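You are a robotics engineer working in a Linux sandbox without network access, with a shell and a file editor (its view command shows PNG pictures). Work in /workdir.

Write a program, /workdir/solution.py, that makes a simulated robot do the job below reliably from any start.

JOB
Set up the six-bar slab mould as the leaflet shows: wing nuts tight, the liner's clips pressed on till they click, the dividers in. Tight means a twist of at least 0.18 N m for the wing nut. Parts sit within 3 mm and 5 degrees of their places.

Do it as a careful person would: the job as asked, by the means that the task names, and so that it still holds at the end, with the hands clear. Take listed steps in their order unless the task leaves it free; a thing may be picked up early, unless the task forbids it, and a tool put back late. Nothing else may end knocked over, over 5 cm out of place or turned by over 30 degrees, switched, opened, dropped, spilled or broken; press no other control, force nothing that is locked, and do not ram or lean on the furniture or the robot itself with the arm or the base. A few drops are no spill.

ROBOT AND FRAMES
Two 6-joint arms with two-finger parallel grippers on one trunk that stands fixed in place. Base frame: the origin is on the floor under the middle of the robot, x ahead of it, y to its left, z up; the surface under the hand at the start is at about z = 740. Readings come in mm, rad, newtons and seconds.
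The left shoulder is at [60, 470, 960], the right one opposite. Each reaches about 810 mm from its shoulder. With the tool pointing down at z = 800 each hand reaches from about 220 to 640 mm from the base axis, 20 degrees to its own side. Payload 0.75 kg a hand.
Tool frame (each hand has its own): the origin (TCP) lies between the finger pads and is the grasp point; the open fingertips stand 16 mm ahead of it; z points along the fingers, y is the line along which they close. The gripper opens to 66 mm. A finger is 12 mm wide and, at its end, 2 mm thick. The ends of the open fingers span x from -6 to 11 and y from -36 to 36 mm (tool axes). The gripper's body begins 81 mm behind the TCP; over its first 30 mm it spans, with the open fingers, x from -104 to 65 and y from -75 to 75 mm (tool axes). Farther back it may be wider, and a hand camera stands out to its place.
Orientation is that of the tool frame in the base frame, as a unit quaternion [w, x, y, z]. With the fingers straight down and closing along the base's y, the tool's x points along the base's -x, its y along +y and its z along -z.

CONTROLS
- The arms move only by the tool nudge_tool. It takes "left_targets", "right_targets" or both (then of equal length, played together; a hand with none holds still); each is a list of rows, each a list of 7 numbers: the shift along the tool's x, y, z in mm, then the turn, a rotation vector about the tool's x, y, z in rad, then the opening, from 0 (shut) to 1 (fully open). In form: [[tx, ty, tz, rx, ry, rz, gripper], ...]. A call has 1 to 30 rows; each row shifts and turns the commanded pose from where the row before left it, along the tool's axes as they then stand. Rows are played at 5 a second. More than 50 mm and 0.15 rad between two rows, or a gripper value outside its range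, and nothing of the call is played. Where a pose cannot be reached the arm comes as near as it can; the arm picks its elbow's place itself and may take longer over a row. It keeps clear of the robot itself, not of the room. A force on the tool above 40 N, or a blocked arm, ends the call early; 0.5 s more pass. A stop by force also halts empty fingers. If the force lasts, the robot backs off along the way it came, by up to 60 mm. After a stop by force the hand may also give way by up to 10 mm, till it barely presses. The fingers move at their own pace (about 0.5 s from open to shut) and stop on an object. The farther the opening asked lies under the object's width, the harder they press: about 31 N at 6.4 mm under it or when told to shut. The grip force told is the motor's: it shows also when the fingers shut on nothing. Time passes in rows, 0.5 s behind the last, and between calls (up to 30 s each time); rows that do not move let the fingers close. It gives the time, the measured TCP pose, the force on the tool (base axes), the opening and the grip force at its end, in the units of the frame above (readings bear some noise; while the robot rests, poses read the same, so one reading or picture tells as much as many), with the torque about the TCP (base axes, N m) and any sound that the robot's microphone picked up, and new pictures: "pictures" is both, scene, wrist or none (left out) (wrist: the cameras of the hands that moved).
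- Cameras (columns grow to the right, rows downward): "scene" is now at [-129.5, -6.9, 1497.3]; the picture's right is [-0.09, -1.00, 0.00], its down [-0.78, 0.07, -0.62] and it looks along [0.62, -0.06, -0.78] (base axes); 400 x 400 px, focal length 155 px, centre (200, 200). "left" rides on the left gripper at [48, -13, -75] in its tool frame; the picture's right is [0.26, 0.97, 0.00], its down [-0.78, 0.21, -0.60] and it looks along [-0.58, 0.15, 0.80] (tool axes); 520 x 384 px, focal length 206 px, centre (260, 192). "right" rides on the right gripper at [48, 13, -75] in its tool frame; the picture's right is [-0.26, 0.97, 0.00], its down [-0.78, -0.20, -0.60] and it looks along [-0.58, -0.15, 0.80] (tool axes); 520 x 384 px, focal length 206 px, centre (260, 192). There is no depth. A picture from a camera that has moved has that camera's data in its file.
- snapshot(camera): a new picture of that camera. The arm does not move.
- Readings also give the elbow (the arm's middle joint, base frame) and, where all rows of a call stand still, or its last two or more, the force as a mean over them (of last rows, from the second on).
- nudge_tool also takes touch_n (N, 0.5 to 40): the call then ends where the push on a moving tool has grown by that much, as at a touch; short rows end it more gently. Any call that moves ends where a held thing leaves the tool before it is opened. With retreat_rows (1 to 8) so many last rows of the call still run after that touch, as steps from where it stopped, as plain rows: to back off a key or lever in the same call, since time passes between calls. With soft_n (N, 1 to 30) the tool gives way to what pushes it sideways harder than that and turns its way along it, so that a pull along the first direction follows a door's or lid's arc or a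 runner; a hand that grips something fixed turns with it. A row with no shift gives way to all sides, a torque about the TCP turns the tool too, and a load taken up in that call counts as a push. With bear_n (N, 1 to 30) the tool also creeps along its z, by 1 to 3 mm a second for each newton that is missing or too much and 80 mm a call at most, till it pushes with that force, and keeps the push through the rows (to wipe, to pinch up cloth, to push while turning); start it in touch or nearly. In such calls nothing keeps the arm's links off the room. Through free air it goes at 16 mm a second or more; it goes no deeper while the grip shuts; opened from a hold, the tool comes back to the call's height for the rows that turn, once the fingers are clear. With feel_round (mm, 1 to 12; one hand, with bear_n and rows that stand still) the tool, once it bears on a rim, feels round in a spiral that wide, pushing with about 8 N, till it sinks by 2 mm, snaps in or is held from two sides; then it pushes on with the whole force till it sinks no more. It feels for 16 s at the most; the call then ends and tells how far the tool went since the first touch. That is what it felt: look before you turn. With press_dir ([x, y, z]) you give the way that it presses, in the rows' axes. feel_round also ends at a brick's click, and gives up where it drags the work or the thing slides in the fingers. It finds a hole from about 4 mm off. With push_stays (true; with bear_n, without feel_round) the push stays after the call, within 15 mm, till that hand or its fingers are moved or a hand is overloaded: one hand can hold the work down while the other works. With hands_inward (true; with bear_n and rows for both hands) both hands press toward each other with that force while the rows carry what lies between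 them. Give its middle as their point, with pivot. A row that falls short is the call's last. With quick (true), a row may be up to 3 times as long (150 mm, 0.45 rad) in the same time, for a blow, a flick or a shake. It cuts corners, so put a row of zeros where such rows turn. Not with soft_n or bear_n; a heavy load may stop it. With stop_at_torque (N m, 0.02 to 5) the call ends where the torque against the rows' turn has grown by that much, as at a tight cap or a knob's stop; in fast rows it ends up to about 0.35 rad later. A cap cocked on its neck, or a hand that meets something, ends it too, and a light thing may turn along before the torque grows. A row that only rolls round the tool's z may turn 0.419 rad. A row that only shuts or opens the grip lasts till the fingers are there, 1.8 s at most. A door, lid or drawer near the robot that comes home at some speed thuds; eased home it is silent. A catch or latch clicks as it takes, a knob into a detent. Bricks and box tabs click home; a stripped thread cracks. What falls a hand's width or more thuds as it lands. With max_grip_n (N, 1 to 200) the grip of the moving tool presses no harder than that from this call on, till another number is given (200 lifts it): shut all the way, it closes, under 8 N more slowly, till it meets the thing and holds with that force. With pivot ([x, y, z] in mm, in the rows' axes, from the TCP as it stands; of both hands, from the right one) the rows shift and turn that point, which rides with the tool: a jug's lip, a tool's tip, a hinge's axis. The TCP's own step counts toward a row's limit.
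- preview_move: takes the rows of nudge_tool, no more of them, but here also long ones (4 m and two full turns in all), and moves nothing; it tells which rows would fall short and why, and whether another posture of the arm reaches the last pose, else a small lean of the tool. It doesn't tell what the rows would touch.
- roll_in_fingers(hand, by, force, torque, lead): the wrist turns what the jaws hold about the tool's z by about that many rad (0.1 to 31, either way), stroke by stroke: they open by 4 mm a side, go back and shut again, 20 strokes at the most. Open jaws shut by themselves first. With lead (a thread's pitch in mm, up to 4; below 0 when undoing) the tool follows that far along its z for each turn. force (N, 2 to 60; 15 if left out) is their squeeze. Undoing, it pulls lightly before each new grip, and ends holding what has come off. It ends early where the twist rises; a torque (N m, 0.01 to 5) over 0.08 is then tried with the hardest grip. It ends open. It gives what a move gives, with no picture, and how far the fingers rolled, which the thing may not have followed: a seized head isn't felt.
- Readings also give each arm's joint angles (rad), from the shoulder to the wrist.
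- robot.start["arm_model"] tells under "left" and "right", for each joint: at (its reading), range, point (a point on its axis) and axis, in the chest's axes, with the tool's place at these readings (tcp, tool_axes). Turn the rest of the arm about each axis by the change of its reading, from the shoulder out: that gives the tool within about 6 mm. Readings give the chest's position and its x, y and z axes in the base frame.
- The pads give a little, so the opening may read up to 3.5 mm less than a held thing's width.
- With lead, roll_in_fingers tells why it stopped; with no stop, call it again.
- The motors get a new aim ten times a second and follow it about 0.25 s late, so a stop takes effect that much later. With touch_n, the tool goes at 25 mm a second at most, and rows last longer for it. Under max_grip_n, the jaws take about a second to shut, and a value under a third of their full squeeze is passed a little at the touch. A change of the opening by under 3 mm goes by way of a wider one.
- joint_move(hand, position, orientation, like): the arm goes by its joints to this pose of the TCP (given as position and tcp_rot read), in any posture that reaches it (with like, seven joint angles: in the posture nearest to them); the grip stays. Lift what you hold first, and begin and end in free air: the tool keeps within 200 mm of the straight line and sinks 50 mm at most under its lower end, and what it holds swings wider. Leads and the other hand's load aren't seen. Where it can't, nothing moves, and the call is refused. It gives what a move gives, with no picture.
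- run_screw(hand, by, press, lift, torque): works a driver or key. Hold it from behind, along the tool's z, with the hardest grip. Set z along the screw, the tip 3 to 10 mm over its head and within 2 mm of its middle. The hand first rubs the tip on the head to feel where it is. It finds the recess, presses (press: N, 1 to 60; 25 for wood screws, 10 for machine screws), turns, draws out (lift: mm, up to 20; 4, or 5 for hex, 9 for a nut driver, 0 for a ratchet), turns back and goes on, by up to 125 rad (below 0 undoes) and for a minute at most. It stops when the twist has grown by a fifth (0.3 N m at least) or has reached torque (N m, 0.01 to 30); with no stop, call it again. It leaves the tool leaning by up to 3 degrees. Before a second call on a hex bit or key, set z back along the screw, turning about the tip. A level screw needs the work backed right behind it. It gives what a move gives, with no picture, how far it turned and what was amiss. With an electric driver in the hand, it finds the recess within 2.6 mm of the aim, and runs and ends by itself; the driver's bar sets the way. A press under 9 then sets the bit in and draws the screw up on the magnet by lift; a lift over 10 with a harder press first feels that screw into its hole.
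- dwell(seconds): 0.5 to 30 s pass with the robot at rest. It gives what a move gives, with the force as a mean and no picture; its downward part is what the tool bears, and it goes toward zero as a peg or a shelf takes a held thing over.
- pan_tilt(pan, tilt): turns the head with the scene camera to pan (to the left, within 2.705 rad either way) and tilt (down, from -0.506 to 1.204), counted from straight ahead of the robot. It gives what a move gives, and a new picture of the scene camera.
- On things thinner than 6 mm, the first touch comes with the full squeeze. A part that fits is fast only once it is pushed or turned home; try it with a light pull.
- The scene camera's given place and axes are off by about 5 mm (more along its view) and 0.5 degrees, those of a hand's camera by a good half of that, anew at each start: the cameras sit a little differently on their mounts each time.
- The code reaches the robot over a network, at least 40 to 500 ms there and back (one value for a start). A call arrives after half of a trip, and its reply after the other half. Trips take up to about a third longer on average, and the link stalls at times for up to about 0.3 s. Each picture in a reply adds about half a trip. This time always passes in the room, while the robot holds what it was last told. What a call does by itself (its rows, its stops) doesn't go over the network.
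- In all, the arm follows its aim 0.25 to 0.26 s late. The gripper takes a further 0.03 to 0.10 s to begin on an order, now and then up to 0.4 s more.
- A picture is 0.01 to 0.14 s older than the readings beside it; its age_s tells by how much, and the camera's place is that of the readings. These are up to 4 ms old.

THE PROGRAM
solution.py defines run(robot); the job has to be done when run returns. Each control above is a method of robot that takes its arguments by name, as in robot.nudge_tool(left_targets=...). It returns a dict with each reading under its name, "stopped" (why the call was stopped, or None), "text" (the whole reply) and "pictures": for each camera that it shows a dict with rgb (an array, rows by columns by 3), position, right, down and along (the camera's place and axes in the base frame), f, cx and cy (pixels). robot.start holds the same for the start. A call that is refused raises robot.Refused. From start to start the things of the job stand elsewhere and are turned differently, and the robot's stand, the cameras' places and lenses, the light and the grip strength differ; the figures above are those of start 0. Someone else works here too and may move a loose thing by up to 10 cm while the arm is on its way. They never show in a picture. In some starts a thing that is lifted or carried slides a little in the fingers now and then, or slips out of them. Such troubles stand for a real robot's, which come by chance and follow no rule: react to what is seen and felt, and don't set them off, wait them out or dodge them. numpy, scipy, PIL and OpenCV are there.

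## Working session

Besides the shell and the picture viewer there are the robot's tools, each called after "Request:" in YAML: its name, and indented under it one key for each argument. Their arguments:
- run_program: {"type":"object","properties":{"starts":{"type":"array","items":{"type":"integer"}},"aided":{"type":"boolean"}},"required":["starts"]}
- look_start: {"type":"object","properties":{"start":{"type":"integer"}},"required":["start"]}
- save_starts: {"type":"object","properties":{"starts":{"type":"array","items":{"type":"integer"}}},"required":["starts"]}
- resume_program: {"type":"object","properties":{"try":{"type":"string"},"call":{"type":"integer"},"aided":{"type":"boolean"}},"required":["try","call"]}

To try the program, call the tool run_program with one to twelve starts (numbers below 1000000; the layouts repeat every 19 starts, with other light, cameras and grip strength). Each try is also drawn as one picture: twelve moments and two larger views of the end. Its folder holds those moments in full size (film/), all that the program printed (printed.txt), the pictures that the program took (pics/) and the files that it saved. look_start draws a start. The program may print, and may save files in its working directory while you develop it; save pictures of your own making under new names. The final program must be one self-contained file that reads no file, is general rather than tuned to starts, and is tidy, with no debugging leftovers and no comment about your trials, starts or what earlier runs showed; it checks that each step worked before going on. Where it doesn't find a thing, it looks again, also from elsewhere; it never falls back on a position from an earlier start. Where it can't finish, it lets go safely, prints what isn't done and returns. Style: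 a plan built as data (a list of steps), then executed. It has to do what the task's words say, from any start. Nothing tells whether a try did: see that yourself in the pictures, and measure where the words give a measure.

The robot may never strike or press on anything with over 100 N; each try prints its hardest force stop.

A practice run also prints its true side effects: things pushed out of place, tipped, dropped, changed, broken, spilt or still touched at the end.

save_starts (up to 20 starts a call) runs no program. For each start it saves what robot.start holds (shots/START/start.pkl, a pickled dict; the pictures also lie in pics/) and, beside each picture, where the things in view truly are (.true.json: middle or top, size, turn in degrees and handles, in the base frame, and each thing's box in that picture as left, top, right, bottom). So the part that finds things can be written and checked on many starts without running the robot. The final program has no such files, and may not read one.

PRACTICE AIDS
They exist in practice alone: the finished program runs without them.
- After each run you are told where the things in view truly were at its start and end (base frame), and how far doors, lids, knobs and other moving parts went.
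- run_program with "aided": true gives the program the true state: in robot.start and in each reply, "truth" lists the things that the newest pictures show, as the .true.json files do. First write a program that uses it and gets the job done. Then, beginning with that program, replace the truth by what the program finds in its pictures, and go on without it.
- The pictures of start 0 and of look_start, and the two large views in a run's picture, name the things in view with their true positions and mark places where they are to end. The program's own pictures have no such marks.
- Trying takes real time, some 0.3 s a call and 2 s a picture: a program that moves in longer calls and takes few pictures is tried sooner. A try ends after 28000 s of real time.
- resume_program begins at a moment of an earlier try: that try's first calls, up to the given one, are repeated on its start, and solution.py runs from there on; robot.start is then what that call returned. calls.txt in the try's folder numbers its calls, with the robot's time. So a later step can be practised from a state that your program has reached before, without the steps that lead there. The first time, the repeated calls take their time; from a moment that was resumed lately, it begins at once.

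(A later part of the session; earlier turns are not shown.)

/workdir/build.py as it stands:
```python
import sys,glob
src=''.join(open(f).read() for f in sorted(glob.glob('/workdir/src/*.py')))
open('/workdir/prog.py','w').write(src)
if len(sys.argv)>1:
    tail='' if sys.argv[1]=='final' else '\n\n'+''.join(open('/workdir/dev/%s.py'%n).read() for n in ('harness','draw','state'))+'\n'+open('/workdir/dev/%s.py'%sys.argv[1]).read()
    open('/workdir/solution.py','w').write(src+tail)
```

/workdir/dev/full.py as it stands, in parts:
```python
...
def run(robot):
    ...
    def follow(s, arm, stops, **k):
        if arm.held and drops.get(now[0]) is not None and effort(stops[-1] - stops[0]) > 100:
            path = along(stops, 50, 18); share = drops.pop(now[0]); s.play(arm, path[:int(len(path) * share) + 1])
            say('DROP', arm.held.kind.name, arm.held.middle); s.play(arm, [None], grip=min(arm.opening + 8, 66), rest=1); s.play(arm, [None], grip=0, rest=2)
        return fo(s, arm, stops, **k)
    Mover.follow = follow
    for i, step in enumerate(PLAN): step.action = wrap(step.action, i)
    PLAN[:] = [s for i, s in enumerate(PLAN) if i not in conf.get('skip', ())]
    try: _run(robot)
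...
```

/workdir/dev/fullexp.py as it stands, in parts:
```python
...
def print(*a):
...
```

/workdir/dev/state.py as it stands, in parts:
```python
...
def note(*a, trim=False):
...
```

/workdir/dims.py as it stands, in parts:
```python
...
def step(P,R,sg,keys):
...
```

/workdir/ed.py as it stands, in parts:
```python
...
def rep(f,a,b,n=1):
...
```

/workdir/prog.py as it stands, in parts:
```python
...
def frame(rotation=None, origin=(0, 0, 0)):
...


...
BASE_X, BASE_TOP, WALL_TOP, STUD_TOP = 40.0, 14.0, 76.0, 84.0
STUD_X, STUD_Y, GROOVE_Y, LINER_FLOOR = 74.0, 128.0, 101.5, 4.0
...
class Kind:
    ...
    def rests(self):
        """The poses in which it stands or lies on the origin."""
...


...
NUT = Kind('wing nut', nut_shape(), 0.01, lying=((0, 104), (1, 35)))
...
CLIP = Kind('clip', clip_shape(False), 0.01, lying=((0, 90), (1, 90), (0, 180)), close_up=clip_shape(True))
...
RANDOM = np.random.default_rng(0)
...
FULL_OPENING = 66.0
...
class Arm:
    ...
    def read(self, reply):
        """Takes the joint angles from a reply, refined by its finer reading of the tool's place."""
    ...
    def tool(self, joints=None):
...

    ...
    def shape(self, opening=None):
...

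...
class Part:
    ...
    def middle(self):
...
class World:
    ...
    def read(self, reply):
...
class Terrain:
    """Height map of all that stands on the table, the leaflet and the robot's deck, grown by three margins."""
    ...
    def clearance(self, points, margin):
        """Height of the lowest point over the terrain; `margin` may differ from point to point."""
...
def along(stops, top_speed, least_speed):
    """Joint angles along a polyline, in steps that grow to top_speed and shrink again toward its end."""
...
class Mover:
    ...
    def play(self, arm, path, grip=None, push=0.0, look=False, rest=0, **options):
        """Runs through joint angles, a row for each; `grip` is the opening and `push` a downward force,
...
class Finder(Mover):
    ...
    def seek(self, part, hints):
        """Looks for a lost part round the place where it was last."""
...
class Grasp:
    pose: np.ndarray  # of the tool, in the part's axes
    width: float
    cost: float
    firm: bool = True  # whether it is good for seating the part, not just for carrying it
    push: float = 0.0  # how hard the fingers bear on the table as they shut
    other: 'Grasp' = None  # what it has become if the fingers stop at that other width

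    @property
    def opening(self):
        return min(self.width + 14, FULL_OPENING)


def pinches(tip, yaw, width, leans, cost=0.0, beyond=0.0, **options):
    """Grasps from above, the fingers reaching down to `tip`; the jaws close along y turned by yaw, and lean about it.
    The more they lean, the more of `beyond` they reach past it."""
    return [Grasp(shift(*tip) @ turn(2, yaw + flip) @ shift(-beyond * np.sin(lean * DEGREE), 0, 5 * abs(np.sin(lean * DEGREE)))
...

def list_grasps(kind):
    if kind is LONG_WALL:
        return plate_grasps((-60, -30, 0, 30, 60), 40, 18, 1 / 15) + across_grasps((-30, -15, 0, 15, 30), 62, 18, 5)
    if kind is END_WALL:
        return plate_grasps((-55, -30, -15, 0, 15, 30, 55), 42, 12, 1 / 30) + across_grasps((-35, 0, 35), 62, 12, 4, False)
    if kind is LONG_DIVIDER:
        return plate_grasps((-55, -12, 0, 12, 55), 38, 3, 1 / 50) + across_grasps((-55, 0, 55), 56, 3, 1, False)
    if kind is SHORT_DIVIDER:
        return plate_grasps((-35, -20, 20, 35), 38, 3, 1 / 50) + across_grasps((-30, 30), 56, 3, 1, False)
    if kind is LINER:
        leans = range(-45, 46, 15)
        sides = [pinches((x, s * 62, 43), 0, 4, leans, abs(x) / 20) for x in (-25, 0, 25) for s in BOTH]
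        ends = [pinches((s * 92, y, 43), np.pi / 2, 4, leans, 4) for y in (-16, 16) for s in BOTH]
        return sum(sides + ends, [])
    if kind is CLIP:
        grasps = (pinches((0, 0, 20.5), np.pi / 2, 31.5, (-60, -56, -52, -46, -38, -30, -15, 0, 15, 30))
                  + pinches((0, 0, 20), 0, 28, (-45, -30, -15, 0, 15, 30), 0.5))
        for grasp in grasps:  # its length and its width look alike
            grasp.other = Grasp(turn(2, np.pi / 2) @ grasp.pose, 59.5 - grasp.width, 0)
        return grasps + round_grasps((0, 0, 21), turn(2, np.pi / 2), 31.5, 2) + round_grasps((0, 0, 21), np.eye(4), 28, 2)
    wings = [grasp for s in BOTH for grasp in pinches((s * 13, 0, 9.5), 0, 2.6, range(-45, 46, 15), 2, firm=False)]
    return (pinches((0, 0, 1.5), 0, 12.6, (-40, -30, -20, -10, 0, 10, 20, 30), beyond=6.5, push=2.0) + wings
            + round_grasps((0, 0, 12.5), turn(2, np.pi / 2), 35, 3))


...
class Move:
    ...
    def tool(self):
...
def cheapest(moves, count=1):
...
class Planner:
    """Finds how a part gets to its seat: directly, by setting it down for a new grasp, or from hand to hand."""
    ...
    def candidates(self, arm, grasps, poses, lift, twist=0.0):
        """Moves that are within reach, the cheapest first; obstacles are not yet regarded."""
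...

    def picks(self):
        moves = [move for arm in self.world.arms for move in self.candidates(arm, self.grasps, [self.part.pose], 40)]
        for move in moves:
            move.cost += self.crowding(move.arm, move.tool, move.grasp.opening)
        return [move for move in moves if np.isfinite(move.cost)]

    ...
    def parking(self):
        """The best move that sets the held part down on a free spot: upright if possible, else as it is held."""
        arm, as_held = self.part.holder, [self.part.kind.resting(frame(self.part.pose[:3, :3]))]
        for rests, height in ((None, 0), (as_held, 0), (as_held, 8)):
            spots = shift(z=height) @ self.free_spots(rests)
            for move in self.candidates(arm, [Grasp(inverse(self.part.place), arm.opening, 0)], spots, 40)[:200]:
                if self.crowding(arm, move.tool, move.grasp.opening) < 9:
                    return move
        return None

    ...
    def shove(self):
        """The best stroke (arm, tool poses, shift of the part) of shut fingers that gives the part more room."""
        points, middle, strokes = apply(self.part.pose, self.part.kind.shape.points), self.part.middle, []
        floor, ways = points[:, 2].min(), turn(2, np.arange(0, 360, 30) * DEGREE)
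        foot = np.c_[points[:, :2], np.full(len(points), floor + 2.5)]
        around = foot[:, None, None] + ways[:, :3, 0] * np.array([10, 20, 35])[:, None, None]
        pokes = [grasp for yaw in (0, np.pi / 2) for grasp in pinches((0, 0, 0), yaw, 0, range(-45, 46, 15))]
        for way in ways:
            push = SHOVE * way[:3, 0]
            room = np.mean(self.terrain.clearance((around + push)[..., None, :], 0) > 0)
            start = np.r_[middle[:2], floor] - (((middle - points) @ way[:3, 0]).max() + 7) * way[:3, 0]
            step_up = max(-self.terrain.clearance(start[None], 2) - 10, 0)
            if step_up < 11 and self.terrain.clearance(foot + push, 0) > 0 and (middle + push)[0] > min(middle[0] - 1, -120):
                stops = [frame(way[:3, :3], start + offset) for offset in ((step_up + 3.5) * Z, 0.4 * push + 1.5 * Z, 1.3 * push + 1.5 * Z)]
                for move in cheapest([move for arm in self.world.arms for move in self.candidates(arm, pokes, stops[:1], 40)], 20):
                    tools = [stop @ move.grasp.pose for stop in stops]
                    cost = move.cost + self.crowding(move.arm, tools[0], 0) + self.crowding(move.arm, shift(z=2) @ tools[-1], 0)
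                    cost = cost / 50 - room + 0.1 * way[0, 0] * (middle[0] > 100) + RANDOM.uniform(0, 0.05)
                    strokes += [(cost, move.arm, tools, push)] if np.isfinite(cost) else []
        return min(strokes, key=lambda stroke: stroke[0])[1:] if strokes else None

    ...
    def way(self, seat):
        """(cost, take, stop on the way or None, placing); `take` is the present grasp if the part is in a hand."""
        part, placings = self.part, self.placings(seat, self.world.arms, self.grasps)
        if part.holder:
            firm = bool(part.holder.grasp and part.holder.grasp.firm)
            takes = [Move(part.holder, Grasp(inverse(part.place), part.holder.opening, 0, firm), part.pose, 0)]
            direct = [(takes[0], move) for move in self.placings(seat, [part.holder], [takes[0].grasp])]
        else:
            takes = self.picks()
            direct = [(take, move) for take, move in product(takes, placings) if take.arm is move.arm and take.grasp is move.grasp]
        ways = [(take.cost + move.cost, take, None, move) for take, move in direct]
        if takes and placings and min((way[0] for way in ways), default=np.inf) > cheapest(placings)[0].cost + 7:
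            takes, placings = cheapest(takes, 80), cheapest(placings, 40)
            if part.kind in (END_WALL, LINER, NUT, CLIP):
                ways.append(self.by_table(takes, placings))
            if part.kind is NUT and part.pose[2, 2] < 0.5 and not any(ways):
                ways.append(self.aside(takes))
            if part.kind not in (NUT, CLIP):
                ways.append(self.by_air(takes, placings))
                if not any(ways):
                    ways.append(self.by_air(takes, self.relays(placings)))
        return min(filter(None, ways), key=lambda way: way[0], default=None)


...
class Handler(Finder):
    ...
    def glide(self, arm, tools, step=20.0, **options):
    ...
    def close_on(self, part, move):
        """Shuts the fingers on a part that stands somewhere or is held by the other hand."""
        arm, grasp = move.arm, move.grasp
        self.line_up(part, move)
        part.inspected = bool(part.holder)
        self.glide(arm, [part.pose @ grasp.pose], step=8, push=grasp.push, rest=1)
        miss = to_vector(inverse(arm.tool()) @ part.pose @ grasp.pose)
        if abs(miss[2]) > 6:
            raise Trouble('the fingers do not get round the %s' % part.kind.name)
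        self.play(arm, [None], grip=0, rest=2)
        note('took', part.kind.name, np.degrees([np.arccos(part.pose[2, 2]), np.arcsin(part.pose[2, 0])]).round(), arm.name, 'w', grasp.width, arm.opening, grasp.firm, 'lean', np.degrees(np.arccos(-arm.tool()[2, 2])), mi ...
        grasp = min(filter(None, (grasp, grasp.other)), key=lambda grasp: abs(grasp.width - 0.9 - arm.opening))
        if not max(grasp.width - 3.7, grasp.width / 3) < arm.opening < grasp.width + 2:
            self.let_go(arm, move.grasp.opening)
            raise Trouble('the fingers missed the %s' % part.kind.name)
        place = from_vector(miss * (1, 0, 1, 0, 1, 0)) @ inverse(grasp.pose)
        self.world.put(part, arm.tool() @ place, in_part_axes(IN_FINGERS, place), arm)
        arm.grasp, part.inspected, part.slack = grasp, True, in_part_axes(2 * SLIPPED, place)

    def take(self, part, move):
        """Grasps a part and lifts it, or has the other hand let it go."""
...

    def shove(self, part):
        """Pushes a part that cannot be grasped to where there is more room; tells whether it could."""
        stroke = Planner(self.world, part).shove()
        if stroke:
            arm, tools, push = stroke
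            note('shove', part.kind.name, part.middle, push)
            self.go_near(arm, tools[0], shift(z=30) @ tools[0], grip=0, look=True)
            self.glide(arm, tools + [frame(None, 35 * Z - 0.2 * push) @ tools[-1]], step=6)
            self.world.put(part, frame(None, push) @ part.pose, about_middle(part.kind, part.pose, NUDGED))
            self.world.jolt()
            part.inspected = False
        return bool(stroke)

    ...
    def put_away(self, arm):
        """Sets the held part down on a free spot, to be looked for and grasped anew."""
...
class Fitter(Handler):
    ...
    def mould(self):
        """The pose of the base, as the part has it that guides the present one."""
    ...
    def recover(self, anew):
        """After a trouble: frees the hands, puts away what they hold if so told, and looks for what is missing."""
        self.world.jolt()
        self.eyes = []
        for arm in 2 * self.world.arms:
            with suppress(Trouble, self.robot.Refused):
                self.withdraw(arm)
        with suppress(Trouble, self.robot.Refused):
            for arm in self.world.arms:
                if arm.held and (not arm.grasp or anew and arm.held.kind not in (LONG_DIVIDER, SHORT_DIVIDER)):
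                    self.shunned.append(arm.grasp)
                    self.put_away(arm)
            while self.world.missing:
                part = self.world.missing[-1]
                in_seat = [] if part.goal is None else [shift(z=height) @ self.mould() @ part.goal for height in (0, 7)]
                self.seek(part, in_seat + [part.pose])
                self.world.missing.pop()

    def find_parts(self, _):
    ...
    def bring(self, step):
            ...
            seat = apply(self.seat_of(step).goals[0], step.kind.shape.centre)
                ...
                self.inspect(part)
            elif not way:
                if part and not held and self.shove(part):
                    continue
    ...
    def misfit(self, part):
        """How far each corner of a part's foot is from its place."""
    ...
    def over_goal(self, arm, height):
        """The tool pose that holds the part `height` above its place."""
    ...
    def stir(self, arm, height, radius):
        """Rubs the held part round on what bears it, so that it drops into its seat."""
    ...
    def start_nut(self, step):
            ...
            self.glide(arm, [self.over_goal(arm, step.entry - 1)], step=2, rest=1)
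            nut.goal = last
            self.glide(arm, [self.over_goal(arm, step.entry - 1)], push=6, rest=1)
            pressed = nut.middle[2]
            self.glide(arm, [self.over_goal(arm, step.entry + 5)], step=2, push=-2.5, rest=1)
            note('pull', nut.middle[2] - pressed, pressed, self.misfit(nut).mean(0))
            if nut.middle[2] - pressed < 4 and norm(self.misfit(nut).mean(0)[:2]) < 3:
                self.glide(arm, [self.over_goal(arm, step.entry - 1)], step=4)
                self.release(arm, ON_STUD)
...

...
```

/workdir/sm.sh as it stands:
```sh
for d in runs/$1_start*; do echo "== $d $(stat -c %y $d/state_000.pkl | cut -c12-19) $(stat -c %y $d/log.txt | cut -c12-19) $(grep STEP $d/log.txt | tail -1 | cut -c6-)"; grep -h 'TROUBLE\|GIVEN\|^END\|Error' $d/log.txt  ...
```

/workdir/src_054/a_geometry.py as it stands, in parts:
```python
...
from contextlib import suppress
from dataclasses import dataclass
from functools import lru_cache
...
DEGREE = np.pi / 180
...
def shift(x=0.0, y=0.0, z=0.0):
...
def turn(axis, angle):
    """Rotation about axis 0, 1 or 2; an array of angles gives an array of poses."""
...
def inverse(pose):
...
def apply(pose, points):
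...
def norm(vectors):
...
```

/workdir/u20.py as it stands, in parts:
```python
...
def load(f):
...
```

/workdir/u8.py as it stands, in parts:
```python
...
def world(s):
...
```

```bash
cd /workdir && export OMP_NUM_THREADS=1 && cat > p9.py <<'E'
from ed import *
# pull test relative to where the nut is; stir when it stays on the stud's tip
rep('i_', """            nut.goal = last
            self.glide(arm, [self.over_goal(arm, step.entry - 1)], push=6, rest=1)
            pressed = nut.middle[2]
            self.glide(arm, [self.over_goal(arm, step.entry + 5)], step=2, push=-2.5, rest=1)
            note('pull', nut.middle[2] - pressed, pressed, self.misfit(nut).mean(0))
            if nut.middle[2] - pressed < 4 and norm(self.misfit(nut).mean(0)[:2]) < 3:
""", """            note('set', self.misfit(nut).mean(0))
            if self.misfit(nut)[:, 2].mean() > step.entry + 1.5:
                self.stir(arm, step.entry - 1, 2.0)
            nut.goal = last
            self.glide(arm, [self.over_goal(arm, step.entry - 1)], push=6, rest=1)
            pressed = self.misfit(nut).mean(0)
            self.glide(arm, [self.over_goal(arm, max(pressed[2], step.entry - 1.5) + 6.5)], step=2, push=-2.5, rest=1)
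            pulled = self.misfit(nut).mean(0)
            note('pull', pressed, pulled)
            if pulled[2] - pressed[2] < 4 and norm(pulled[:2]) < 3:
""")
# rough grasps
rep('h_', """    other: 'Grasp' = None  # what it has become if the fingers stop at that other width

    @property
    def opening(self):
        return min(self.width + 14, FULL_OPENING)
""", """    other: 'Grasp' = None  # what it has become if the fingers stop at that other width
    rough: bool = False  # whether the part may turn as the fingers shut

    @property
    def opening(self):
        return min(self.width + (8 if self.rough else 14), FULL_OPENING)

    def holds(self, opening):
        return (2 if self.rough else max(self.width - 3.7, self.width / 3)) < opening < self.width + 2
""")
rep('i_', "if not max(grasp.width - 3.7, grasp.width / 3) < arm.opening < grasp.width + 2:", "if not grasp.holds(arm.opening):")
rep('h_', """def list_grasps(kind):""", """def snatches(part):
    \"\"\"Rough grasps from any side, to get a small part out of a tight spot.\"\"\"
    points, grasps = apply(part.pose, part.kind.shape.points), []
    for yaw in np.arange(0, 180, 15) * DEGREE:
        across = turn(2, yaw)[:3, 1]
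        extent = (points - part.middle) @ across
        tip = np.r_[(part.middle + across * (extent.max() + extent.min()) / 2)[:2], points[:, 2].min() + 2]
        grasps += pinches(tip, yaw, np.ptp(extent), range(-60, 61, 10), np.ptp(extent) / 10, 4.0, firm=False, push=2.0, rough=True)
    return [replace(grasp, pose=inverse(part.pose) @ grasp.pose) for grasp in grasps]


def list_grasps(kind):""")
rep('a_', "from dataclasses import dataclass", "from dataclasses import dataclass, replace")
rep('h_', """    def picks(self):
        moves = [move for arm in self.world.arms for move in self.candidates(arm, self.grasps, [self.part.pose], 40)]
""", """    def picks(self, grasps):
        moves = [move for arm in self.world.arms for move in self.candidates(arm, grasps, [self.part.pose], 40)]
""")
rep('h_', "takes = self.picks()", "takes = self.picks(self.grasps)")
rep('h_', """        for rests, height in ((None, 0), (as_held, 0), (as_held, 8)):
""", """        for rests, height in ((None, 0), (as_held, 0), (as_held, 8))[bool(arm.grasp and arm.grasp.rough):]:
""")
rep('h_', "for yaw in (0, np.pi / 2) for grasp in pinches((0, 0, 0), yaw, 0, range(-45, 46, 15))]", "for yaw in range(0, 180, 30) for grasp in pinches((0, 0, 0), yaw * DEGREE, 0, range(-45, 46, 15))]")
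rep('h_', "self.candidates(arm, pokes, stops[:1], 40)], 20):", "self.candidates(arm, pokes, stops[:1], 40)], 80):")
rep('i_', """    def shove(self, part):""", """    def snatch(self, part):
        \"\"\"Lifts a small part out of a tight spot and lays it where there is more room; tells whether it could.\"\"\"
        moves = Planner(self.world, part).picks(snatches(part)) if part.kind.small else []
        if moves:
            move = min(moves, key=lambda move: move.cost + RANDOM.uniform(0, 2))
            note('snatch', part.kind.name, part.middle, move.grasp.width, move.tool[:3, 2])
            self.take(part, move)
            self.put_away(move.arm)
            self.seek_missing()
        return bool(moves)

    def shove(self, part):""")
rep('i_', "if part and not held and self.shove(part):", "if part and not held and (self.snatch(part) or self.shove(part)):")
rep('i_', """            while self.world.missing:
                part = self.world.missing[-1]
                in_seat = [] if part.goal is None else [shift(z=height) @ self.mould() @ part.goal for height in (0, 7)]
                self.seek(part, in_seat + [part.pose])
                self.world.missing.pop()
""", """            self.seek_missing()

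    def seek_missing(self):
        while self.world.missing:
            part = self.world.missing[-1]
            in_seat = [] if part.goal is None else [shift(z=height) @ self.mould() @ part.goal for height in (0, 7)]
            self.seek(part, in_seat + [part.pose])
            self.world.missing.pop()
""")
rep('i_', """            self.put_away(move.arm)
            self.seek_missing()
        return bool(moves)
""", """            self.put_away(move.arm)
        return bool(moves)
""")
rep('i_', """(self.snatch(part) or self.shove(part)):
                    continue
""", """(self.snatch(part) or self.shove(part)):
                    self.seek_missing()
                    continue
""")
E
head -20 src/a_geometry.py; python3 p9.py && python3 build.py && cat > u31.py <<'E'
from u20 import *
f,st=load('054_start156/state_457.pkl')
nut=[p for p in f.world.parts if p.kind is NUT and not p.seated][0]
pl=Planner(f.world,nut)
t=time.time(); P=pl.picks(snatches(nut)); print('picks',len(P),time.time()-t)
for m in cheapest(P,8): print(m.arm.name,round(m.grasp.width,1),round(m.cost,1),m.tool[:3,2].round(2),m.tool[:3,1].round(2))
t=time.time(); s=pl.shove(); print('shove',s and s[2],time.time()-t)
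E
python3 u31.py
```

```text
"""Set up the six-bar slab mould with two soft arms and their hand cameras.

All poses are 4x4 matrices in the frame of the green board: origin in the middle of its top, x away from the
robot, y to the left, z up, in mm. One Kalman filter holds the poses of the parts and the errors of both arms,
and every hand picture corrects it by the edges of the parts' models. PLAN, at the end, lists the work.
"""
import re
from collections import Counter
from contextlib import suppress
from dataclasses import dataclass
from functools import lru_cache
from itertools import chain, islice, product

import cv2
import numpy as np
from scipy import ndimage
from scipy.spatial import ConvexHull, cKDTree
from scipy.spatial.transform import Rotation


picks 10 1.0377392768859863
left 18.9 3.1 [-0.17 -0.62 -0.77] [ 0.97 -0.26 -0.  ]
left 18.9 3.1 [-0.17 -0.62 -0.77] [-0.97  0.26  0.  ]
left 18.9 3.8 [-0.2  -0.74 -0.64] [ 0.97 -0.26 -0.  ]
left 23.0 4.4 [-0.   -0.77 -0.64] [ 1. -0. -0.]
left 18.9 6.6 [-0.13 -0.48 -0.87] [-0.97  0.26  0.  ]
left 18.9 6.6 [-0.13 -0.48 -0.87] [ 0.97 -0.26 -0.  ]
left 18.9 7.8 [-0.2  -0.74 -0.64] [-0.97  0.26  0.  ]
left 23.0 8.4 [-0.   -0.77 -0.64] [-1.  0.  0.]
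shove None 0.0040624141693115234
```

```bash
cd /workdir && export OMP_NUM_THREADS=1 && cat > u32.py <<'E'
from u20 import *
import sys
rs=np.random.default_rng(int(sys.argv[2]))
f,st=load(sys.argv[1])
kind=st.kind
part=[p for p in f.world.parts if p.kind is kind and not p.seated][0]
res=Counter(); T=Terrain(f.world,[part])
n=0
while n<int(sys.argv[3]):
    x,y=rs.uniform(-25,105),rs.uniform(-145,145)
    floor=BASE_TOP+(LINER_FLOOR if kind is CLIP and abs(y)<100 else 0)
    pose=shift(x,y,floor)@turn(2,rs.uniform(0,6.28))@kind.rests()[rs.integers(len(kind.rests()))]
    pts=apply(pose,kind.shape.points); pts[:,2]=floor+1
    if T.clearance(pts,0)<0: continue
    n+=1
    part.place=pose; pl=Planner(f.world,part)
    r='pick' if pl.picks(pl.grasps) else 'snatch' if pl.picks(snatches(part)) else 'shove' if pl.shove() else 'NONE'
    res[r]+=1
    if r in('NONE','shove'): print(r,round(x),round(y),pose[:3,0].round(1),pose[2,2].round(1))
print(res)
E
ls runs/054_start153/*.pkl | tr '\n' ' '; grep -n "STEP start the far right\|STEP press on the near left" runs/054_start153/log.txt; (timeout 250 python3 u32.py 054_start156/state_457.pkl 0 60 > v/a.txt &) ; timeout 250 python3 u32.py 054_start153/state_$(grep "STEP start the far right" runs/054_start153/log.txt | sed 's/.*\[\([0-9]*\) .*/\1/').pkl 1 60; sleep 5; cat v/a.txt
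```

```text
runs/054_start153/plays.pkl runs/054_start153/state_000.pkl runs/054_start153/state_028.pkl runs/054_start153/state_063.pkl runs/054_start153/state_090.pkl runs/054_start153/state_123.pkl runs/054_start153/state_148.pkl runs/054_start153/state_166.pkl runs/054_start153/state_217.pkl runs/054_start153/state_242.pkl runs/054_start153/state_289.pkl runs/054_start153/state_305.pkl runs/054_start153/state_529.pkl runs/054_start153/state_568.pkl runs/054_start153/state_751.pkl runs/054_start153/state_769.pkl runs/054_start153/state_793.pkl runs/054_start153/state_827.pkl runs/054_start153/state_842.pkl runs/054_start153/state_860.pkl runs/054_start153/state_886.pkl runs/054_start153/state_919.pkl runs/054_start153/state_941.pkl runs/054_start153/views.pkl 406:STEP start the far right wing nut [529 1222s cpu 133 mem 409]
643:STEP press on the near left clip [842 1911s cpu 213 mem 409]
shove 16 -22 [ 0.4 -0.7 -0.6] 0.8
NONE 28 14 [ 0.8  0.1 -0.6] 0.8
shove 45 -49 [ 0.2 -0.8 -0.6] 0.8
shove 14 -13 [0.7 0.7 0. ] -0.2
NONE 1 -69 [-0. -1.  0.] -0.2
NONE 11 -4 [ 0.8 -0.1 -0.6] 0.8
NONE 69 12 [-0.1  0.8 -0.6] 0.8
NONE 56 80 [-0.8 -0.7  0. ] 1.0
NONE 52 -70 [ 0.5 -0.8  0. ] -0.2
NONE 41 73 [0.6 0.8 0. ] -0.2
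NONE 82 53 [ 0.2 -0.8 -0.6] 0.8
NONE 58 88 [ 1.  -0.2  0. ] 1.0
NONE -5 -5 [ 0.6 -0.5 -0.6] 0.8
NONE 7 78 [0.2 1.  0. ] -0.2
NONE -2 -30 [1. 0. 0.] -0.2
NONE 24 65 [-0.6 -0.8  0. ] 1.0
NONE 88 38 [ 0.4 -0.9  0. ] -0.2
NONE 19 13 [ 0.3  0.8 -0.6] 0.8
NONE 7 -71 [ 0.7  0.4 -0.6] 0.8
NONE 9 76 [-0.3 -0.8 -0.6] 0.8
NONE 34 25 [ 0.4 -0.7 -0.6] 0.8
shove 22 -15 [-0.6  0.6 -0.6] 0.8
NONE 16 22 [ 1.  -0.2  0. ] 1.0
NONE 75 7 [0.6 0.8 0. ] 1.0
NONE 27 -59 [ 0.5 -0.7 -0.6] 0.8
NONE -9 68 [ 0.3  0.8 -0.6] 0.8
shove 15 -30 [ 0.9 -0.4  0. ] -0.2
shove 58 -35 [-0.7  0.7  0. ] -0.2
NONE 12 72 [-0.8  0.3 -0.6] 0.8
shove 23 -7 [0.7 0.7 0. ] -0.2
NONE 44 32 [ 0.8  0.2 -0.6] 0.8
NONE -1 51 [-0.9 -0.4  0. ] -0.2
NONE -6 63 [-0.2  1.   0. ] -0.2
shove 45 -14 [ 1.  -0.3  0. ] 1.0
NONE 79 50 [ 0.5 -0.7 -0.6] 0.8
NONE 9 -61 [ 0.7  0.5 -0.6] 0.8
NONE 60 31 [ 0.8  0.2 -0.6] 0.8
NONE 31 54 [0.6 0.8 0. ] 1.0
shove 29 -11 [ 0.7 -0.7  0. ] 1.0
NONE -13 134 [ 0.  -0.8 -0.6] 0.8
NONE -8 -33 [-0.5  0.8  0. ] -0.2
NONE 94 49 [-0.3 -0.8 -0.6] 0.8
NONE 47 17 [-1.  0.  0.] -0.2
shove 84 -129 [-0.6  0.5 -0.6] 0.8
NONE 56 -72 [-0.8  0.6  0. ] -0.2
NONE 10 -63 [ 0.4 -0.7 -0.6] 0.8
Counter({'NONE': 36, 'snatch': 10, 'shove': 10, 'pick': 4})
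NONE -9 49 [-0.6 -0.8  0. ] 1.0
NONE 90 -79 [ 0.6  0.6 -0.6] 0.8
NONE 87 -128 [-0.7  0.7  0. ] 1.0
shove 15 -67 [ 0.5 -0.6 -0.6] 0.8
NONE -7 49 [-0.2 -0.8 -0.6] 0.8
NONE -8 -124 [ 0.7  0.4 -0.6] 0.8
NONE 87 58 [-0.3  1.   0. ] -0.2
NONE -8 66 [-0.2  0.8 -0.6] 0.8
NONE -2 51 [-0.7  0.8  0. ] 1.0
NONE -7 -54 [-0.2 -0.8 -0.6] 0.8
shove 92 -46 [ 0.1  0.8 -0.6] 0.8
Counter({'pick': 34, 'snatch': 15, 'NONE': 9, 'shove': 2})
```

```bash
cd /workdir && ls dev && cat dev/state.py && cat dev/res*.py | head -60; cat dev/draw.py | head -70
```

```text
draw.py
exp.py
full.py
fullexp.py
harness.py
nuts.py
state.py
survey.py
x1.py
x2.py
x3.py
x4.py
x5.py
import io, hashlib
KINDLIST = [BOARD, BASE, EMPTY_NEST, LONG_WALL, END_WALL, NUT, LINER, CLIP, LONG_DIVIDER, SHORT_DIVIDER]
CLASSES = dict(World=World, Arm=Arm, Part=Part, Grasp=Grasp)
class P(pickle.Pickler):
    def persistent_id(s, o):
        if isinstance(o, Kind): return ('k', KINDLIST.index(o))
        if isinstance(o, type) and o in CLASSES.values(): return ('c', o.__name__)
class U(pickle.Unpickler):
    def persistent_load(s, p): return KINDLIST[p[1]] if p[0] == 'k' else CLASSES[p[1]]
import glob
def startno(): return int(os.getcwd().split('start')[-1].split('_')[0])
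def checkpoint(robot, world, label, extra=None):
    os.makedirs('/workdir/states', exist_ok=True); r = robot.last
    name = '/workdir/states/%d_%.1f_%s.pkl' % (startno(), r['time'], '_'.join('%.1f' % v for v in list(r['left_position']) + list(r['right_position'])))
    with open(name, 'wb') as f: P(f).dump((world, robot.moved, extra, robot.info))
    say('CHECKPOINT', label, 'call', robot.moved, 't %.0f' % robot.time)
def restore(robot):
    r = robot.start; here = np.r_[r['time'], r['left_position'], r['right_position']]
    F = sorted(glob.glob('/workdir/states/%d_*.pkl' % startno()), key=lambda f: norm(np.array(os.path.basename(f)[:-4].split('_')[1:], float) - here))
    say('restored', F[0], here)
    world, robot.calls, extra, robot.info = U(open(F[0], 'rb')).load(); return world, extra
BOARDS = [(482,-80),(532,-30),(482,20),(532,-30),(432,-30),(482,20),(482,20),(532,20),(482,20),(482,20),(532,20),(482,20),(432,-30),(482,20),(482,-30),(432,70),(482,-30),(482,-80),(482,20)]
KINDS = {'long wall':LONG_WALL,'end wall':END_WALL,'small liner':LINER,'long divider':LONG_DIVIDER,'short divider':SHORT_DIVIDER,'wing nut':NUT,'liner clip':CLIP,'mould base':BASE}
def layout(): return int(os.getcwd().split('start')[-1].split('_')[0]) % 19
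def truth_of(robot, kind, near):
    ts = [(np.array(t['centre']) - [*BOARDS[layout()], 749], t['yaw'], t['tilt']) for t in robot.truth or [] if KINDS.get(t['name']) is kind]
    return min(ts, key=lambda t: norm(t[0] - near), default=None)
def add_truth(world):
    for t in pickle.load(open('/workdir/truth.pkl', 'rb'))[layout()]:
        k = KINDS.get(t['name'])
        if k and k is not BASE:
            T = frame(None, t['c']) @ turn(2, t['yaw'] * DEGREE) @ frame(None, -k.shape.centre)
            if k is LONG_WALL and t['tilt'] > 80: T = frame(None, t['c']) @ turn(2, t['yaw'] * DEGREE) @ turn(0, np.pi / 2) @ shift(z=-31)
            world.add(k, T, spread((1.5, 1.5, 1), (1 + t['tilt'] % 90 * .7,) * 2 + (2,)))
ROBOT = None
def note(*a, trim=False):
    say('  [%d %.0fs]' % (ROBOT.calls, ROBOT.time), *[' '.join(str(np.round(x, 2 if np.shape(x) == (6,) else 1)).split()) if isinstance(x, (np.ndarray, float)) else x for x in a])
SHOTS = [0]
def spy(on=True):
    """saves an overlay of every absorbed view"""
    ab = World.absorb
    def absorb(s, arm, picture):
        v = ab(s, arm, picture); os.makedirs('o', exist_ok=True); SHOTS[0] += 1
        pickle.dump((ROBOT.calls, arm.name, v.camera, v.focal, np.median(arm.tints, 0), np.packbits(v.hidden > 0), [(KINDLIST.index(p.kind), p.pose, p.holder and p.holder.name, p.goal is not None) for p in [s.board] + s.parts], arm.tool(), arm.opening), open('views.pkl', 'ab'))
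        cv2.imwrite('o/%03d_%s.jpg' % (ROBOT.calls, arm.name), draw(v, s.things(), 2, mask=False)); return v
    World.absorb = absorb
    op = Mover.play
    def play(s, arm, path, *a, **k):
        q0 = arm.joints
        try: return op(s, arm, path, *a, **k)
        finally:
            t = [p for p in path if p is not None]
            if t:
                e = arm.joints - t[-1]
                pickle.dump((arm.name, ROBOT.calls, q0, np.array(t), arm.aim, arm.joints, arm.weight(t[-1]), arm.held and arm.held.kind.name, sys._getframe(2).f_code.co_name), open('plays.pkl', 'ab'))
                if VERBOSE or np.abs(e).max() > 0.04: say('      play', ROBOT.calls, arm.name, len(path), 'e', (e * 1e3).round(0), 'w %.1f' % arm.opening, *((t[-1],) if np.abs(e).max() > 0.06 else ()))
    Mover.play = play
VERBOSE = 0
def draw(view, things, scale=2, crop=None, mask=True):
    im = np.clip(view.rgb, 0, 255).astype(np.uint8)[:, :, ::-1].copy()
    if mask: im[view.hidden > 0] = im[view.hidden > 0] // 2 + np.array([30, 0, 0], np.uint8)
    im = cv2.resize(im, None, fx=scale, fy=scale, interpolation=cv2.INTER_CUBIC)
    for i, (shape, pose) in enumerate(things):
        e = Edges(view, shape, pose, things[:i] + things[i + 1:])
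        if not e.count: continue
        sc, off, hid = e.search(3); f = (sc * np.exp(-.5 * (off / .6) ** 2)).sum(1)
        for u, w, h in zip(e.pixels, f, hid[:, 6]):
            if not h: cv2.circle(im, tuple(int(v) for v in ((u + .5) * scale - .5) * 16), 13, (0, 255, 0) if w > .3 else (0, 255, 255) if w > .12 else (255, 0, 255), -1, cv2.LINE_AA, 4)
    if crop is not None:
        c, r = crop; c = np.clip(np.array(c), r, view.size - r); x0, y0 = ((c - r) * scale).astype(int); im = im[y0:y0 + int(2 * r * scale), x0:x0 + int(2 * r * scale)]
    return im[::-1, ::-1].copy()cat: 'dev/res*.py': No such file or directory
```

```bash
cd /workdir && python3 - <<'E'
s=open('dev/full.py').read()
old="""            path = along(stops, 50, 18); share = drops.pop(now[0]); s.play(arm, path[:int(len(path) * share) + 1])
"""
new="""            path = along(stops, 50, 18); share = drops.pop(now[0])
            if np.ndim(share):
                t = frame(None, np.array(share[:3]) - arm.held.middle) @ arm.tool(); t = shift(*share[:3]) @ turn(0, share[3] * DEGREE) @ shift(*-np.array(share[:3])) @ arm.tool(stops[-1]) if 0 else frame(None, np.array(share[:3]) - apply(arm.tool(stops[-1]) @ arm.held.place, arm.held.kind.shape.centre)) @ arm.tool(stops[-1])
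                fo(s, arm, stops); s.glide(arm, [t])
            else: s.play(arm, path[:int(len(path) * share) + 1])
"""
assert old in s
s=s.replace(old,new); open('dev/full.py','w').write(s)
E
cat > skip.txt <<'E'
{None:{'cap':1000,'give':4},
175:{'cap':1000,'give':4,'skip':(6,7,8,9,10,11,12,15,16,17,20,21),'drop':{5:(15,124,100),14:(40,20,110),18:0.3}},
154:{'cap':1000,'give':4,'skip':(6,7,8,9,10,11,12,14,15,16,17,21),'drop':{5:(30,40,100),19:0.5}},
186:{'cap':1000,'give':4,'skip':(5,6,7,8,9,10,11,12,15,16,17,20,21),'drop':{4:0.3,14:0.7,18:0.7}},
166:{'cap':1000,'give':4,'skip':(5,6,7,8,9,10,11,12,14,15,16,17,21),'drop':{13:0.6,20:0.85}},
162:{'cap':1000,'give':4,'skip':(5,6,7,8,9,10,12,14,15,16,17,20,21),'drop':{11:0.6,19:0.25}},
157:{'cap':1000,'give':4,'skip':(5,6,7,8,9,10,11,12,14,15,16,20,21),'drop':{2:0.5,17:0.8,18:0.5}},
}
E
python3 build.py full
```

```text
(no output)
```

Request:
run_program:
  starts: [175,154,186,166,162,157]
  aided: true

```text
start 175: the program ran to its end; ended at 815 s after 335 calls; force stops 0; side effects: none; picture: runs/055_start175/film.png
truly, at the start (base frame, mm): long wall middle [432.0, 165.0, 780.0], turned 0.0 degrees; end wall middle [502.0, 280.0, 780.0], turned 0.0 degrees; long wall middle [374.0, 241.0, 780.0], turned 3.0 degrees; end wall middle [502.0, 340.0, 780.0], turned 0.0 degrees; small liner middle [576.0, -370.0, 780.0], turned -175.0 degrees; long divider middle [397.0, -330.0, 780.0], turned -90.0 degrees; short divider middle [352.0, -330.0, 780.0], turned -90.0 degrees; short divider middle [307.0, -330.0, 780.0], turned -90.0 degrees; wing nut middle [485.0, 494.0, 749.0], turned 100.0 degrees; wing nut middle [474.0, 405.0, 752.0], turned -104.0 degrees; wing nut middle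 [363.0, 388.0, 758.0], turned 31.0 degrees; liner clip middle [314.0, -128.0, 763.0], turned 177.0 degrees; liner clip middle [267.0, -11.0, 759.0], turned 165.0 degrees; liner clip middle [262.0, 80.0, 754.0], turned -1.0 degrees; liner clip middle [261.0, -297.0, 754.0], turned -5.0 degrees; slab mould board middle [432.0, -30.0, 755.0], turned -90.0 degrees
truly, at the end (base frame, mm): long wall middle [397.0, -30.0, 794.0], turned -90.0 degrees; end wall middle [471.0, 72.0, 794.0], turned 180.0 degrees; long wall middle [546.0, -30.0, 794.0], turned 90.0 degrees; end wall middle [471.0, -131.0, 794.0], turned 0.0 degrees; small liner middle [473.0, -30.0, 794.0], turned 90.0 degrees; long divider middle [494.0, -203.0, 755.0], turned 180.0 degrees; short divider middle [352.0, -330.0, 780.0], turned -90.0 degrees; short divider middle [307.0, -330.0, 780.0], turned -90.0 degrees; wing nut middle [446.0, 95.0, 773.0], turned -151.0 degrees; wing nut middle [474.0, 405.0, 752.0], turned -104.0 degrees; wing nut middle [397.0, 99.0, 840.0], turned -162.0 degrees; wing nut middle [363.0, 388.0, 758.0], turned 31.0 degrees; liner clip middle [472.0, -10.0, 782.0], turned -90.0 degrees; liner clip middle [544.0, -92.0, 824.0], turned 91.0 degrees; liner clip middle [262.0, 80.0, 754.0], turned -1.0 degrees; liner clip middle [261.0, -297.0, 754.0], turned -5.0 degrees
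gave up put in the long divider
cut t=815

start 154: the program ran to its end; ended at 172 s after 62 calls; force stops 0; side effects: sm side1 is still touched; picture: runs/055_start154/film.png
truly, at the start (base frame, mm): long wall middle [482.0, 215.0, 780.0], turned 0.0 degrees; end wall middle [552.0, 330.0, 780.0], turned 0.0 degrees; long wall middle [539.0, 500.0, 771.0], turned 165.0 degrees; end wall middle [552.0, 390.0, 780.0], turned 0.0 degrees; small liner middle [578.0, -376.0, 780.0], turned 119.0 degrees; long divider middle [447.0, -280.0, 780.0], turned -90.0 degrees; short divider middle [402.0, -280.0, 780.0], turned -90.0 degrees; short divider middle [357.0, -280.0, 780.0], turned -90.0 degrees; wing nut middle [356.0, 63.0, 758.0], turned 91.0 degrees; wing nut middle [631.0, 265.0, 758.0], turned 90.0 degrees; wing nut middle [357.0, 487.0, 749.0], turned -127.0 degrees; liner clip middle [352.0, 367.0, 763.0], turned 148.0 degrees; liner clip middle [303.0, -133.0, 754.0], turned -62.0 degrees; liner clip middle [596.0, -177.0, 763.0], turned -36.0 degrees; liner clip middle [295.0, -221.0, 754.0], turned 85.0 degrees; slab mould board middle [482.0, 20.0, 755.0], turned -90.0 degrees
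truly, at the end (base frame, mm): long wall middle [482.0, 215.0, 780.0], turned 0.0 degrees; end wall middle [552.0, 330.0, 780.0], turned 0.0 degrees; long wall middle [371.0, -5.0, 929.0], turned 58.0 degrees; end wall middle [552.0, 390.0, 780.0], turned 0.0 degrees; small liner middle [578.0, -376.0, 780.0], turned 119.0 degrees; long divider middle [447.0, -280.0, 780.0], turned -90.0 degrees; short divider middle [402.0, -280.0, 780.0], turned -90.0 degrees; short divider middle [357.0, -280.0, 780.0], turned -90.0 degrees; wing nut middle [356.0, 63.0, 758.0], turned 91.0 degrees; liner clip middle [352.0, 367.0, 763.0], turned 148.0 degrees; liner clip middle [303.0, -133.0, 754.0], turned -62.0 degrees; liner clip middle [596.0, -177.0, 763.0], turned -36.0 degrees; liner clip middle [295.0, -221.0, 754.0], turned 85.0 degrees; mould base middle [522.0, 20.0, 791.0], turned -90.0 degrees; slab mould board middle [482.0, 20.0, 755.0], turned -90.0 degrees; leaflet middle [769.0, 27.0, 873.0], turned -86.0 degrees
gave up put on the far long wall
cut t=172

start 186: the program ran to its end; ended at 737 s after 269 calls; force stops 0; side effects: none; picture: runs/055_start186/film.png
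truly, at the start (base frame, mm): long wall middle [432.0, 265.0, 780.0], turned 0.0 degrees; end wall middle [502.0, 380.0, 780.0], turned 0.0 degrees; long wall middle [432.0, 320.0, 780.0], turned 0.0 degrees; end wall middle [502.0, 440.0, 780.0], turned 0.0 degrees; small liner middle [525.0, -317.0, 780.0], turned 147.0 degrees; long divider middle [397.0, -230.0, 780.0], turned -90.0 degrees; short divider middle [352.0, -230.0, 780.0], turned -90.0 degrees; short divider middle [307.0, -230.0, 780.0], turned -90.0 degrees; wing nut middle [267.0, 173.0, 749.0], turned 143.0 degrees; wing nut middle [574.0, 519.0, 749.0], turned 54.0 degrees; wing nut middle [449.0, 567.0, 749.0], turned -176.0 degrees; wing nut middle [326.0, 185.0, 758.0], turned 116.0 degrees; liner clip middle [380.0, 460.0, 763.0], turned -104.0 degrees; liner clip middle [554.0, -136.0, 763.0], turned 142.0 degrees; liner clip middle [317.0, 35.0, 763.0], turned 90.0 degrees; liner clip middle [496.0, -150.0, 763.0], turned -21.0 degrees
truly, at the end (base frame, mm): long wall middle [547.0, 69.0, 794.0], turned 90.0 degrees; end wall middle [471.0, 171.0, 794.0], turned 0.0 degrees; long wall middle [397.0, 70.0, 794.0], turned -90.0 degrees; end wall middle [473.0, -32.0, 794.0], turned -180.0 degrees; small liner middle [472.0, 70.0, 794.0], turned 90.0 degrees; long divider middle [476.0, 47.0, 802.0], turned 108.0 degrees; short divider middle [352.0, -230.0, 780.0], turned -90.0 degrees; short divider middle [307.0, -230.0, 780.0], turned -90.0 degrees; wing nut middle [267.0, 173.0, 749.0], turned 143.0 degrees; wing nut middle [574.0, 519.0, 749.0], turned 54.0 degrees; wing nut middle [449.0, 567.0, 749.0], turned -176.0 degrees; wing nut middle [326.0, 185.0, 758.0], turned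 116.0 degrees; liner clip middle [619.0, 52.0, 754.0], turned -57.0 degrees; liner clip middle [544.0, 8.0, 824.0], turned -90.0 degrees; liner clip middle [317.0, 35.0, 763.0], turned 90.0 degrees; liner clip middle [496.0, -150.0, 763.0], turned -21.0 degrees
gave up put in the long divider
cut t=737

start 166: the program ran to its end; ended at 235 s after 98 calls; force stops 0; side effects: none; picture: runs/055_start166/film.png
truly, at the start (base frame, mm): long wall middle [482.0, 165.0, 780.0], turned 0.0 degrees; end wall middle [552.0, 280.0, 780.0], turned 0.0 degrees; long wall middle [482.0, 220.0, 780.0], turned 0.0 degrees; end wall middle [552.0, 340.0, 780.0], turned 0.0 degrees; small liner middle [583.0, -362.0, 780.0], turned 146.0 degrees; long divider middle [447.0, -330.0, 780.0], turned -90.0 degrees; short divider middle [402.0, -330.0, 780.0], turned -90.0 degrees; short divider middle [357.0, -330.0, 780.0], turned -90.0 degrees; wing nut middle [296.0, 293.0, 749.0], turned 42.0 degrees; wing nut middle [361.0, 303.0, 758.0], turned 169.0 degrees; wing nut middle [393.0, 55.0, 758.0], turned -165.0 degrees; wing nut middle [481.0, 390.0, 758.0], turned 17.0 degrees; liner clip middle [320.0, 66.0, 759.0], turned 104.0 degrees; liner clip middle [299.0, -151.0, 754.0], turned -154.0 degrees; liner clip middle [363.0, -205.0, 763.0], turned 92.0 degrees; liner clip middle [366.0, -63.0, 763.0], turned -151.0 degrees
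truly, at the end (base frame, mm): long wall middle [448.0, -30.0, 794.0], turned -90.0 degrees; end wall middle [552.0, 280.0, 780.0], turned 0.0 degrees; long wall middle [597.0, -30.0, 794.0], turned 90.0 degrees; end wall middle [552.0, 340.0, 780.0], turned 0.0 degrees; small liner middle [583.0, -362.0, 780.0], turned 146.0 degrees; long divider middle [447.0, -330.0, 780.0], turned -90.0 degrees; short divider middle [402.0, -330.0, 780.0], turned -90.0 degrees; short divider middle [357.0, -330.0, 780.0], turned -90.0 degrees; wing nut middle [296.0, 293.0, 749.0], turned 42.0 degrees; liner clip middle [320.0, 66.0, 759.0], turned 104.0 degrees; liner clip middle [299.0, -151.0, 754.0], turned -154.0 degrees; liner clip middle [363.0, -205.0, 763.0], turned 92.0 degrees; liner clip middle [366.0, -63.0, 763.0], turned -151.0 degrees; slab mould board middle [482.0, -30.0, 755.0], turned -90.0 degrees; mould base middle [523.0, -30.0, 791.0], turned -90.0 degrees; leaflet middle [782.0, -17.0, 873.0], turned -82.0 degrees
gave up put in the right end wall
cut t=235

start 162: the program ran to its end; ended at 671 s after 310 calls; force stops 0; side effects: sm cross1 on the floor; picture: runs/055_start162/film.png
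truly, at the start (base frame, mm): long wall middle [532.0, 215.0, 780.0], turned 0.0 degrees; end wall middle [602.0, 330.0, 780.0], turned 0.0 degrees; long wall middle [532.0, 270.0, 780.0], turned 0.0 degrees; end wall middle [602.0, 390.0, 780.0], turned 0.0 degrees; small liner middle [597.0, -315.0, 780.0], turned -105.0 degrees; long divider middle [497.0, -280.0, 780.0], turned -90.0 degrees; short divider middle [452.0, -280.0, 780.0], turned -90.0 degrees; short divider middle [407.0, -280.0, 780.0], turned -90.0 degrees; wing nut middle [479.0, 403.0, 758.0], turned 84.0 degrees; wing nut middle [638.0, 486.0, 749.0], turned -70.0 degrees; wing nut middle [428.0, 469.0, 746.0], turned -176.0 degrees; wing nut middle [638.0, 426.0, 758.0], turned -179.0 degrees; liner clip middle [399.0, -83.0, 763.0], turned -38.0 degrees; liner clip middle [356.0, -147.0, 754.0], turned -96.0 degrees; liner clip middle [415.0, -163.0, 763.0], turned 92.0 degrees; liner clip middle [355.0, -284.0, 754.0], turned 107.0 degrees
truly, at the end (base frame, mm): long wall middle [646.0, 21.0, 794.0], turned -90.0 degrees; end wall middle [572.0, 123.0, 794.0], turned 0.0 degrees; long wall middle [497.0, 21.0, 794.0], turned -90.0 degrees; end wall middle [573.0, -81.0, 794.0], turned -180.0 degrees; small liner middle [572.0, 22.0, 794.0], turned -90.0 degrees; long divider middle [572.0, 23.0, 795.0], turned -90.0 degrees; short divider middle [573.0, 53.0, 795.0], turned -180.0 degrees; wing nut middle [406.0, -17.0, 758.0], turned -90.0 degrees; wing nut middle [646.0, -107.0, 840.0], turned 15.0 degrees; liner clip middle [399.0, -83.0, 763.0], turned -38.0 degrees; liner clip middle [356.0, -143.0, 754.0], turned -99.0 degrees; liner clip middle [415.0, -163.0, 763.0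], turned 92.0 degrees; liner clip middle [355.0, -284.0, 754.0], turned 107.0 degrees
The mould is set up. t=671 troubles=5

start 157: the program ran to its end; ended at 265 s after 76 calls; force stops 0; side effects: none; picture: runs/055_start157/film.png
truly, at the start (base frame, mm): long wall middle [482.0, 215.0, 780.0], turned 0.0 degrees; end wall middle [552.0, 330.0, 780.0], turned 0.0 degrees; long wall middle [482.0, 270.0, 780.0], turned 0.0 degrees; end wall middle [552.0, 390.0, 780.0], turned 0.0 degrees; small liner middle [629.0, -352.0, 780.0], turned 17.0 degrees; long divider middle [447.0, -280.0, 780.0], turned -90.0 degrees; short divider middle [402.0, -280.0, 780.0], turned -90.0 degrees; short divider middle [357.0, -280.0, 780.0], turned -90.0 degrees; wing nut middle [602.0, 427.0, 758.0], turned -101.0 degrees; wing nut middle [356.0, 322.0, 758.0], turned -135.0 degrees; liner clip middle [306.0, 394.0, 754.0], turned 110.0 degrees; liner clip middle [388.0, 159.0, 763.0], turned -21.0 degrees; liner clip middle [417.0, 317.0, 763.0], turned 53.0 degrees; liner clip middle [307.0, -89.0, 754.0], turned 66.0 degrees; slab mould board middle [482.0, 20.0, 755.0], turned -90.0 degrees; mould base middle [522.0, 20.0, 791.0], turned -90.0 degrees
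truly, at the end (base frame, mm): long wall middle [500.0, 34.0, 805.0], turned 158.0 degrees; end wall middle [552.0, 330.0, 780.0], turned 0.0 degrees; long wall middle [596.0, 18.0, 794.0], turned -90.0 degrees; end wall middle [552.0, 390.0, 780.0], turned 0.0 degrees; small liner middle [629.0, -352.0, 780.0], turned 17.0 degrees; long divider middle [447.0, -280.0, 780.0], turned -90.0 degrees; short divider middle [402.0, -280.0, 780.0], turned -90.0 degrees; short divider middle [357.0, -280.0, 780.0], turned -90.0 degrees; liner clip middle [306.0, 394.0, 754.0], turned 110.0 degrees; liner clip middle [388.0, 159.0, 763.0], turned -21.0 degrees; liner clip middle [417.0, 317.0, 763.0], turned 53.0 degrees; liner clip middle [307.0, -89.0, 754.0], turned 66.0 degrees; mould base middle [522.0, 19.0, 791.0], turned -90.0 degrees; slab mould board middle [482.0, 20.0, 755.0], turned -90.0 degrees; leaflet middle [774.0, -13.0, 873.0], turned -87.0 degrees
gave up put on the near long wall
cut t=264
```

```bash
cd /workdir && sh sm.sh 055 | cut -c1-220
```

```text
== runs/055_start154 16:31:26 16:36:16 put on the far long wall [62 172s cpu 66 mem 416]
      1 put on the far long wall: the left arm cannot reach a pose
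      3 put on the far long wall: the left arm finds no way back
      1 GIVEN UP put on the far long wall
== runs/055_start157 16:31:58 16:38:42 put on the near long wall [76 264s cpu 141 mem 412]
      1 put on the near long wall: the long wall slipped out of the fingers
      3 put on the near long wall: the left arm finds no free way
      1 GIVEN UP put on the near long wall
== runs/055_start162 16:31:24 16:46:56 put in the left short divider [273 590s cpu 153 mem 411]
      2 put on the far long wall: no long wall can be brought to its place
      1 put on the near long wall: the long wall slipped out of the fingers
      1 start the far right wing nut: the wing nut slipped out of the fingers
      1 put in the left short divider: the short divider slipped out of the fingers
      1 END The mould is set up.
== runs/055_start166 16:31:26 16:37:56 put in the right end wall [98 235s cpu 83 mem 408]
      4 put in the right end wall: the left arm finds no free way
      1 GIVEN UP put in the right end wall
== runs/055_start175 16:31:27 16:48:39 put in the long divider [335 815s cpu 196 mem 414]
      1 start the near left wing nut: the wing nut slipped out of the fingers
      1 press on the far right clip: the clip slipped out of the fingers
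      1 put in the long divider: the long divider slipped out of the fingers
      3 put in the long divider: no long divider can be brought to its place
      1 GIVEN UP put in the long divider
== runs/055_start186 16:31:55 16:46:41 put in the long divider [269 737s cpu 180 mem 414]
      1 put on the near long wall: the long wall slipped out of the fingers
      1 put in the left end wall: the end wall slipped out of the fingers
      1 press on the far right clip: the clip slipped out of the fingers
      1 press on the far right clip: the clip is not where it was
      1 put in the long divider: the long divider slipped out of the fingers
      3 put in the long divider: no long divider can be brought to its place
      1 GIVEN UP put in the long divider
```

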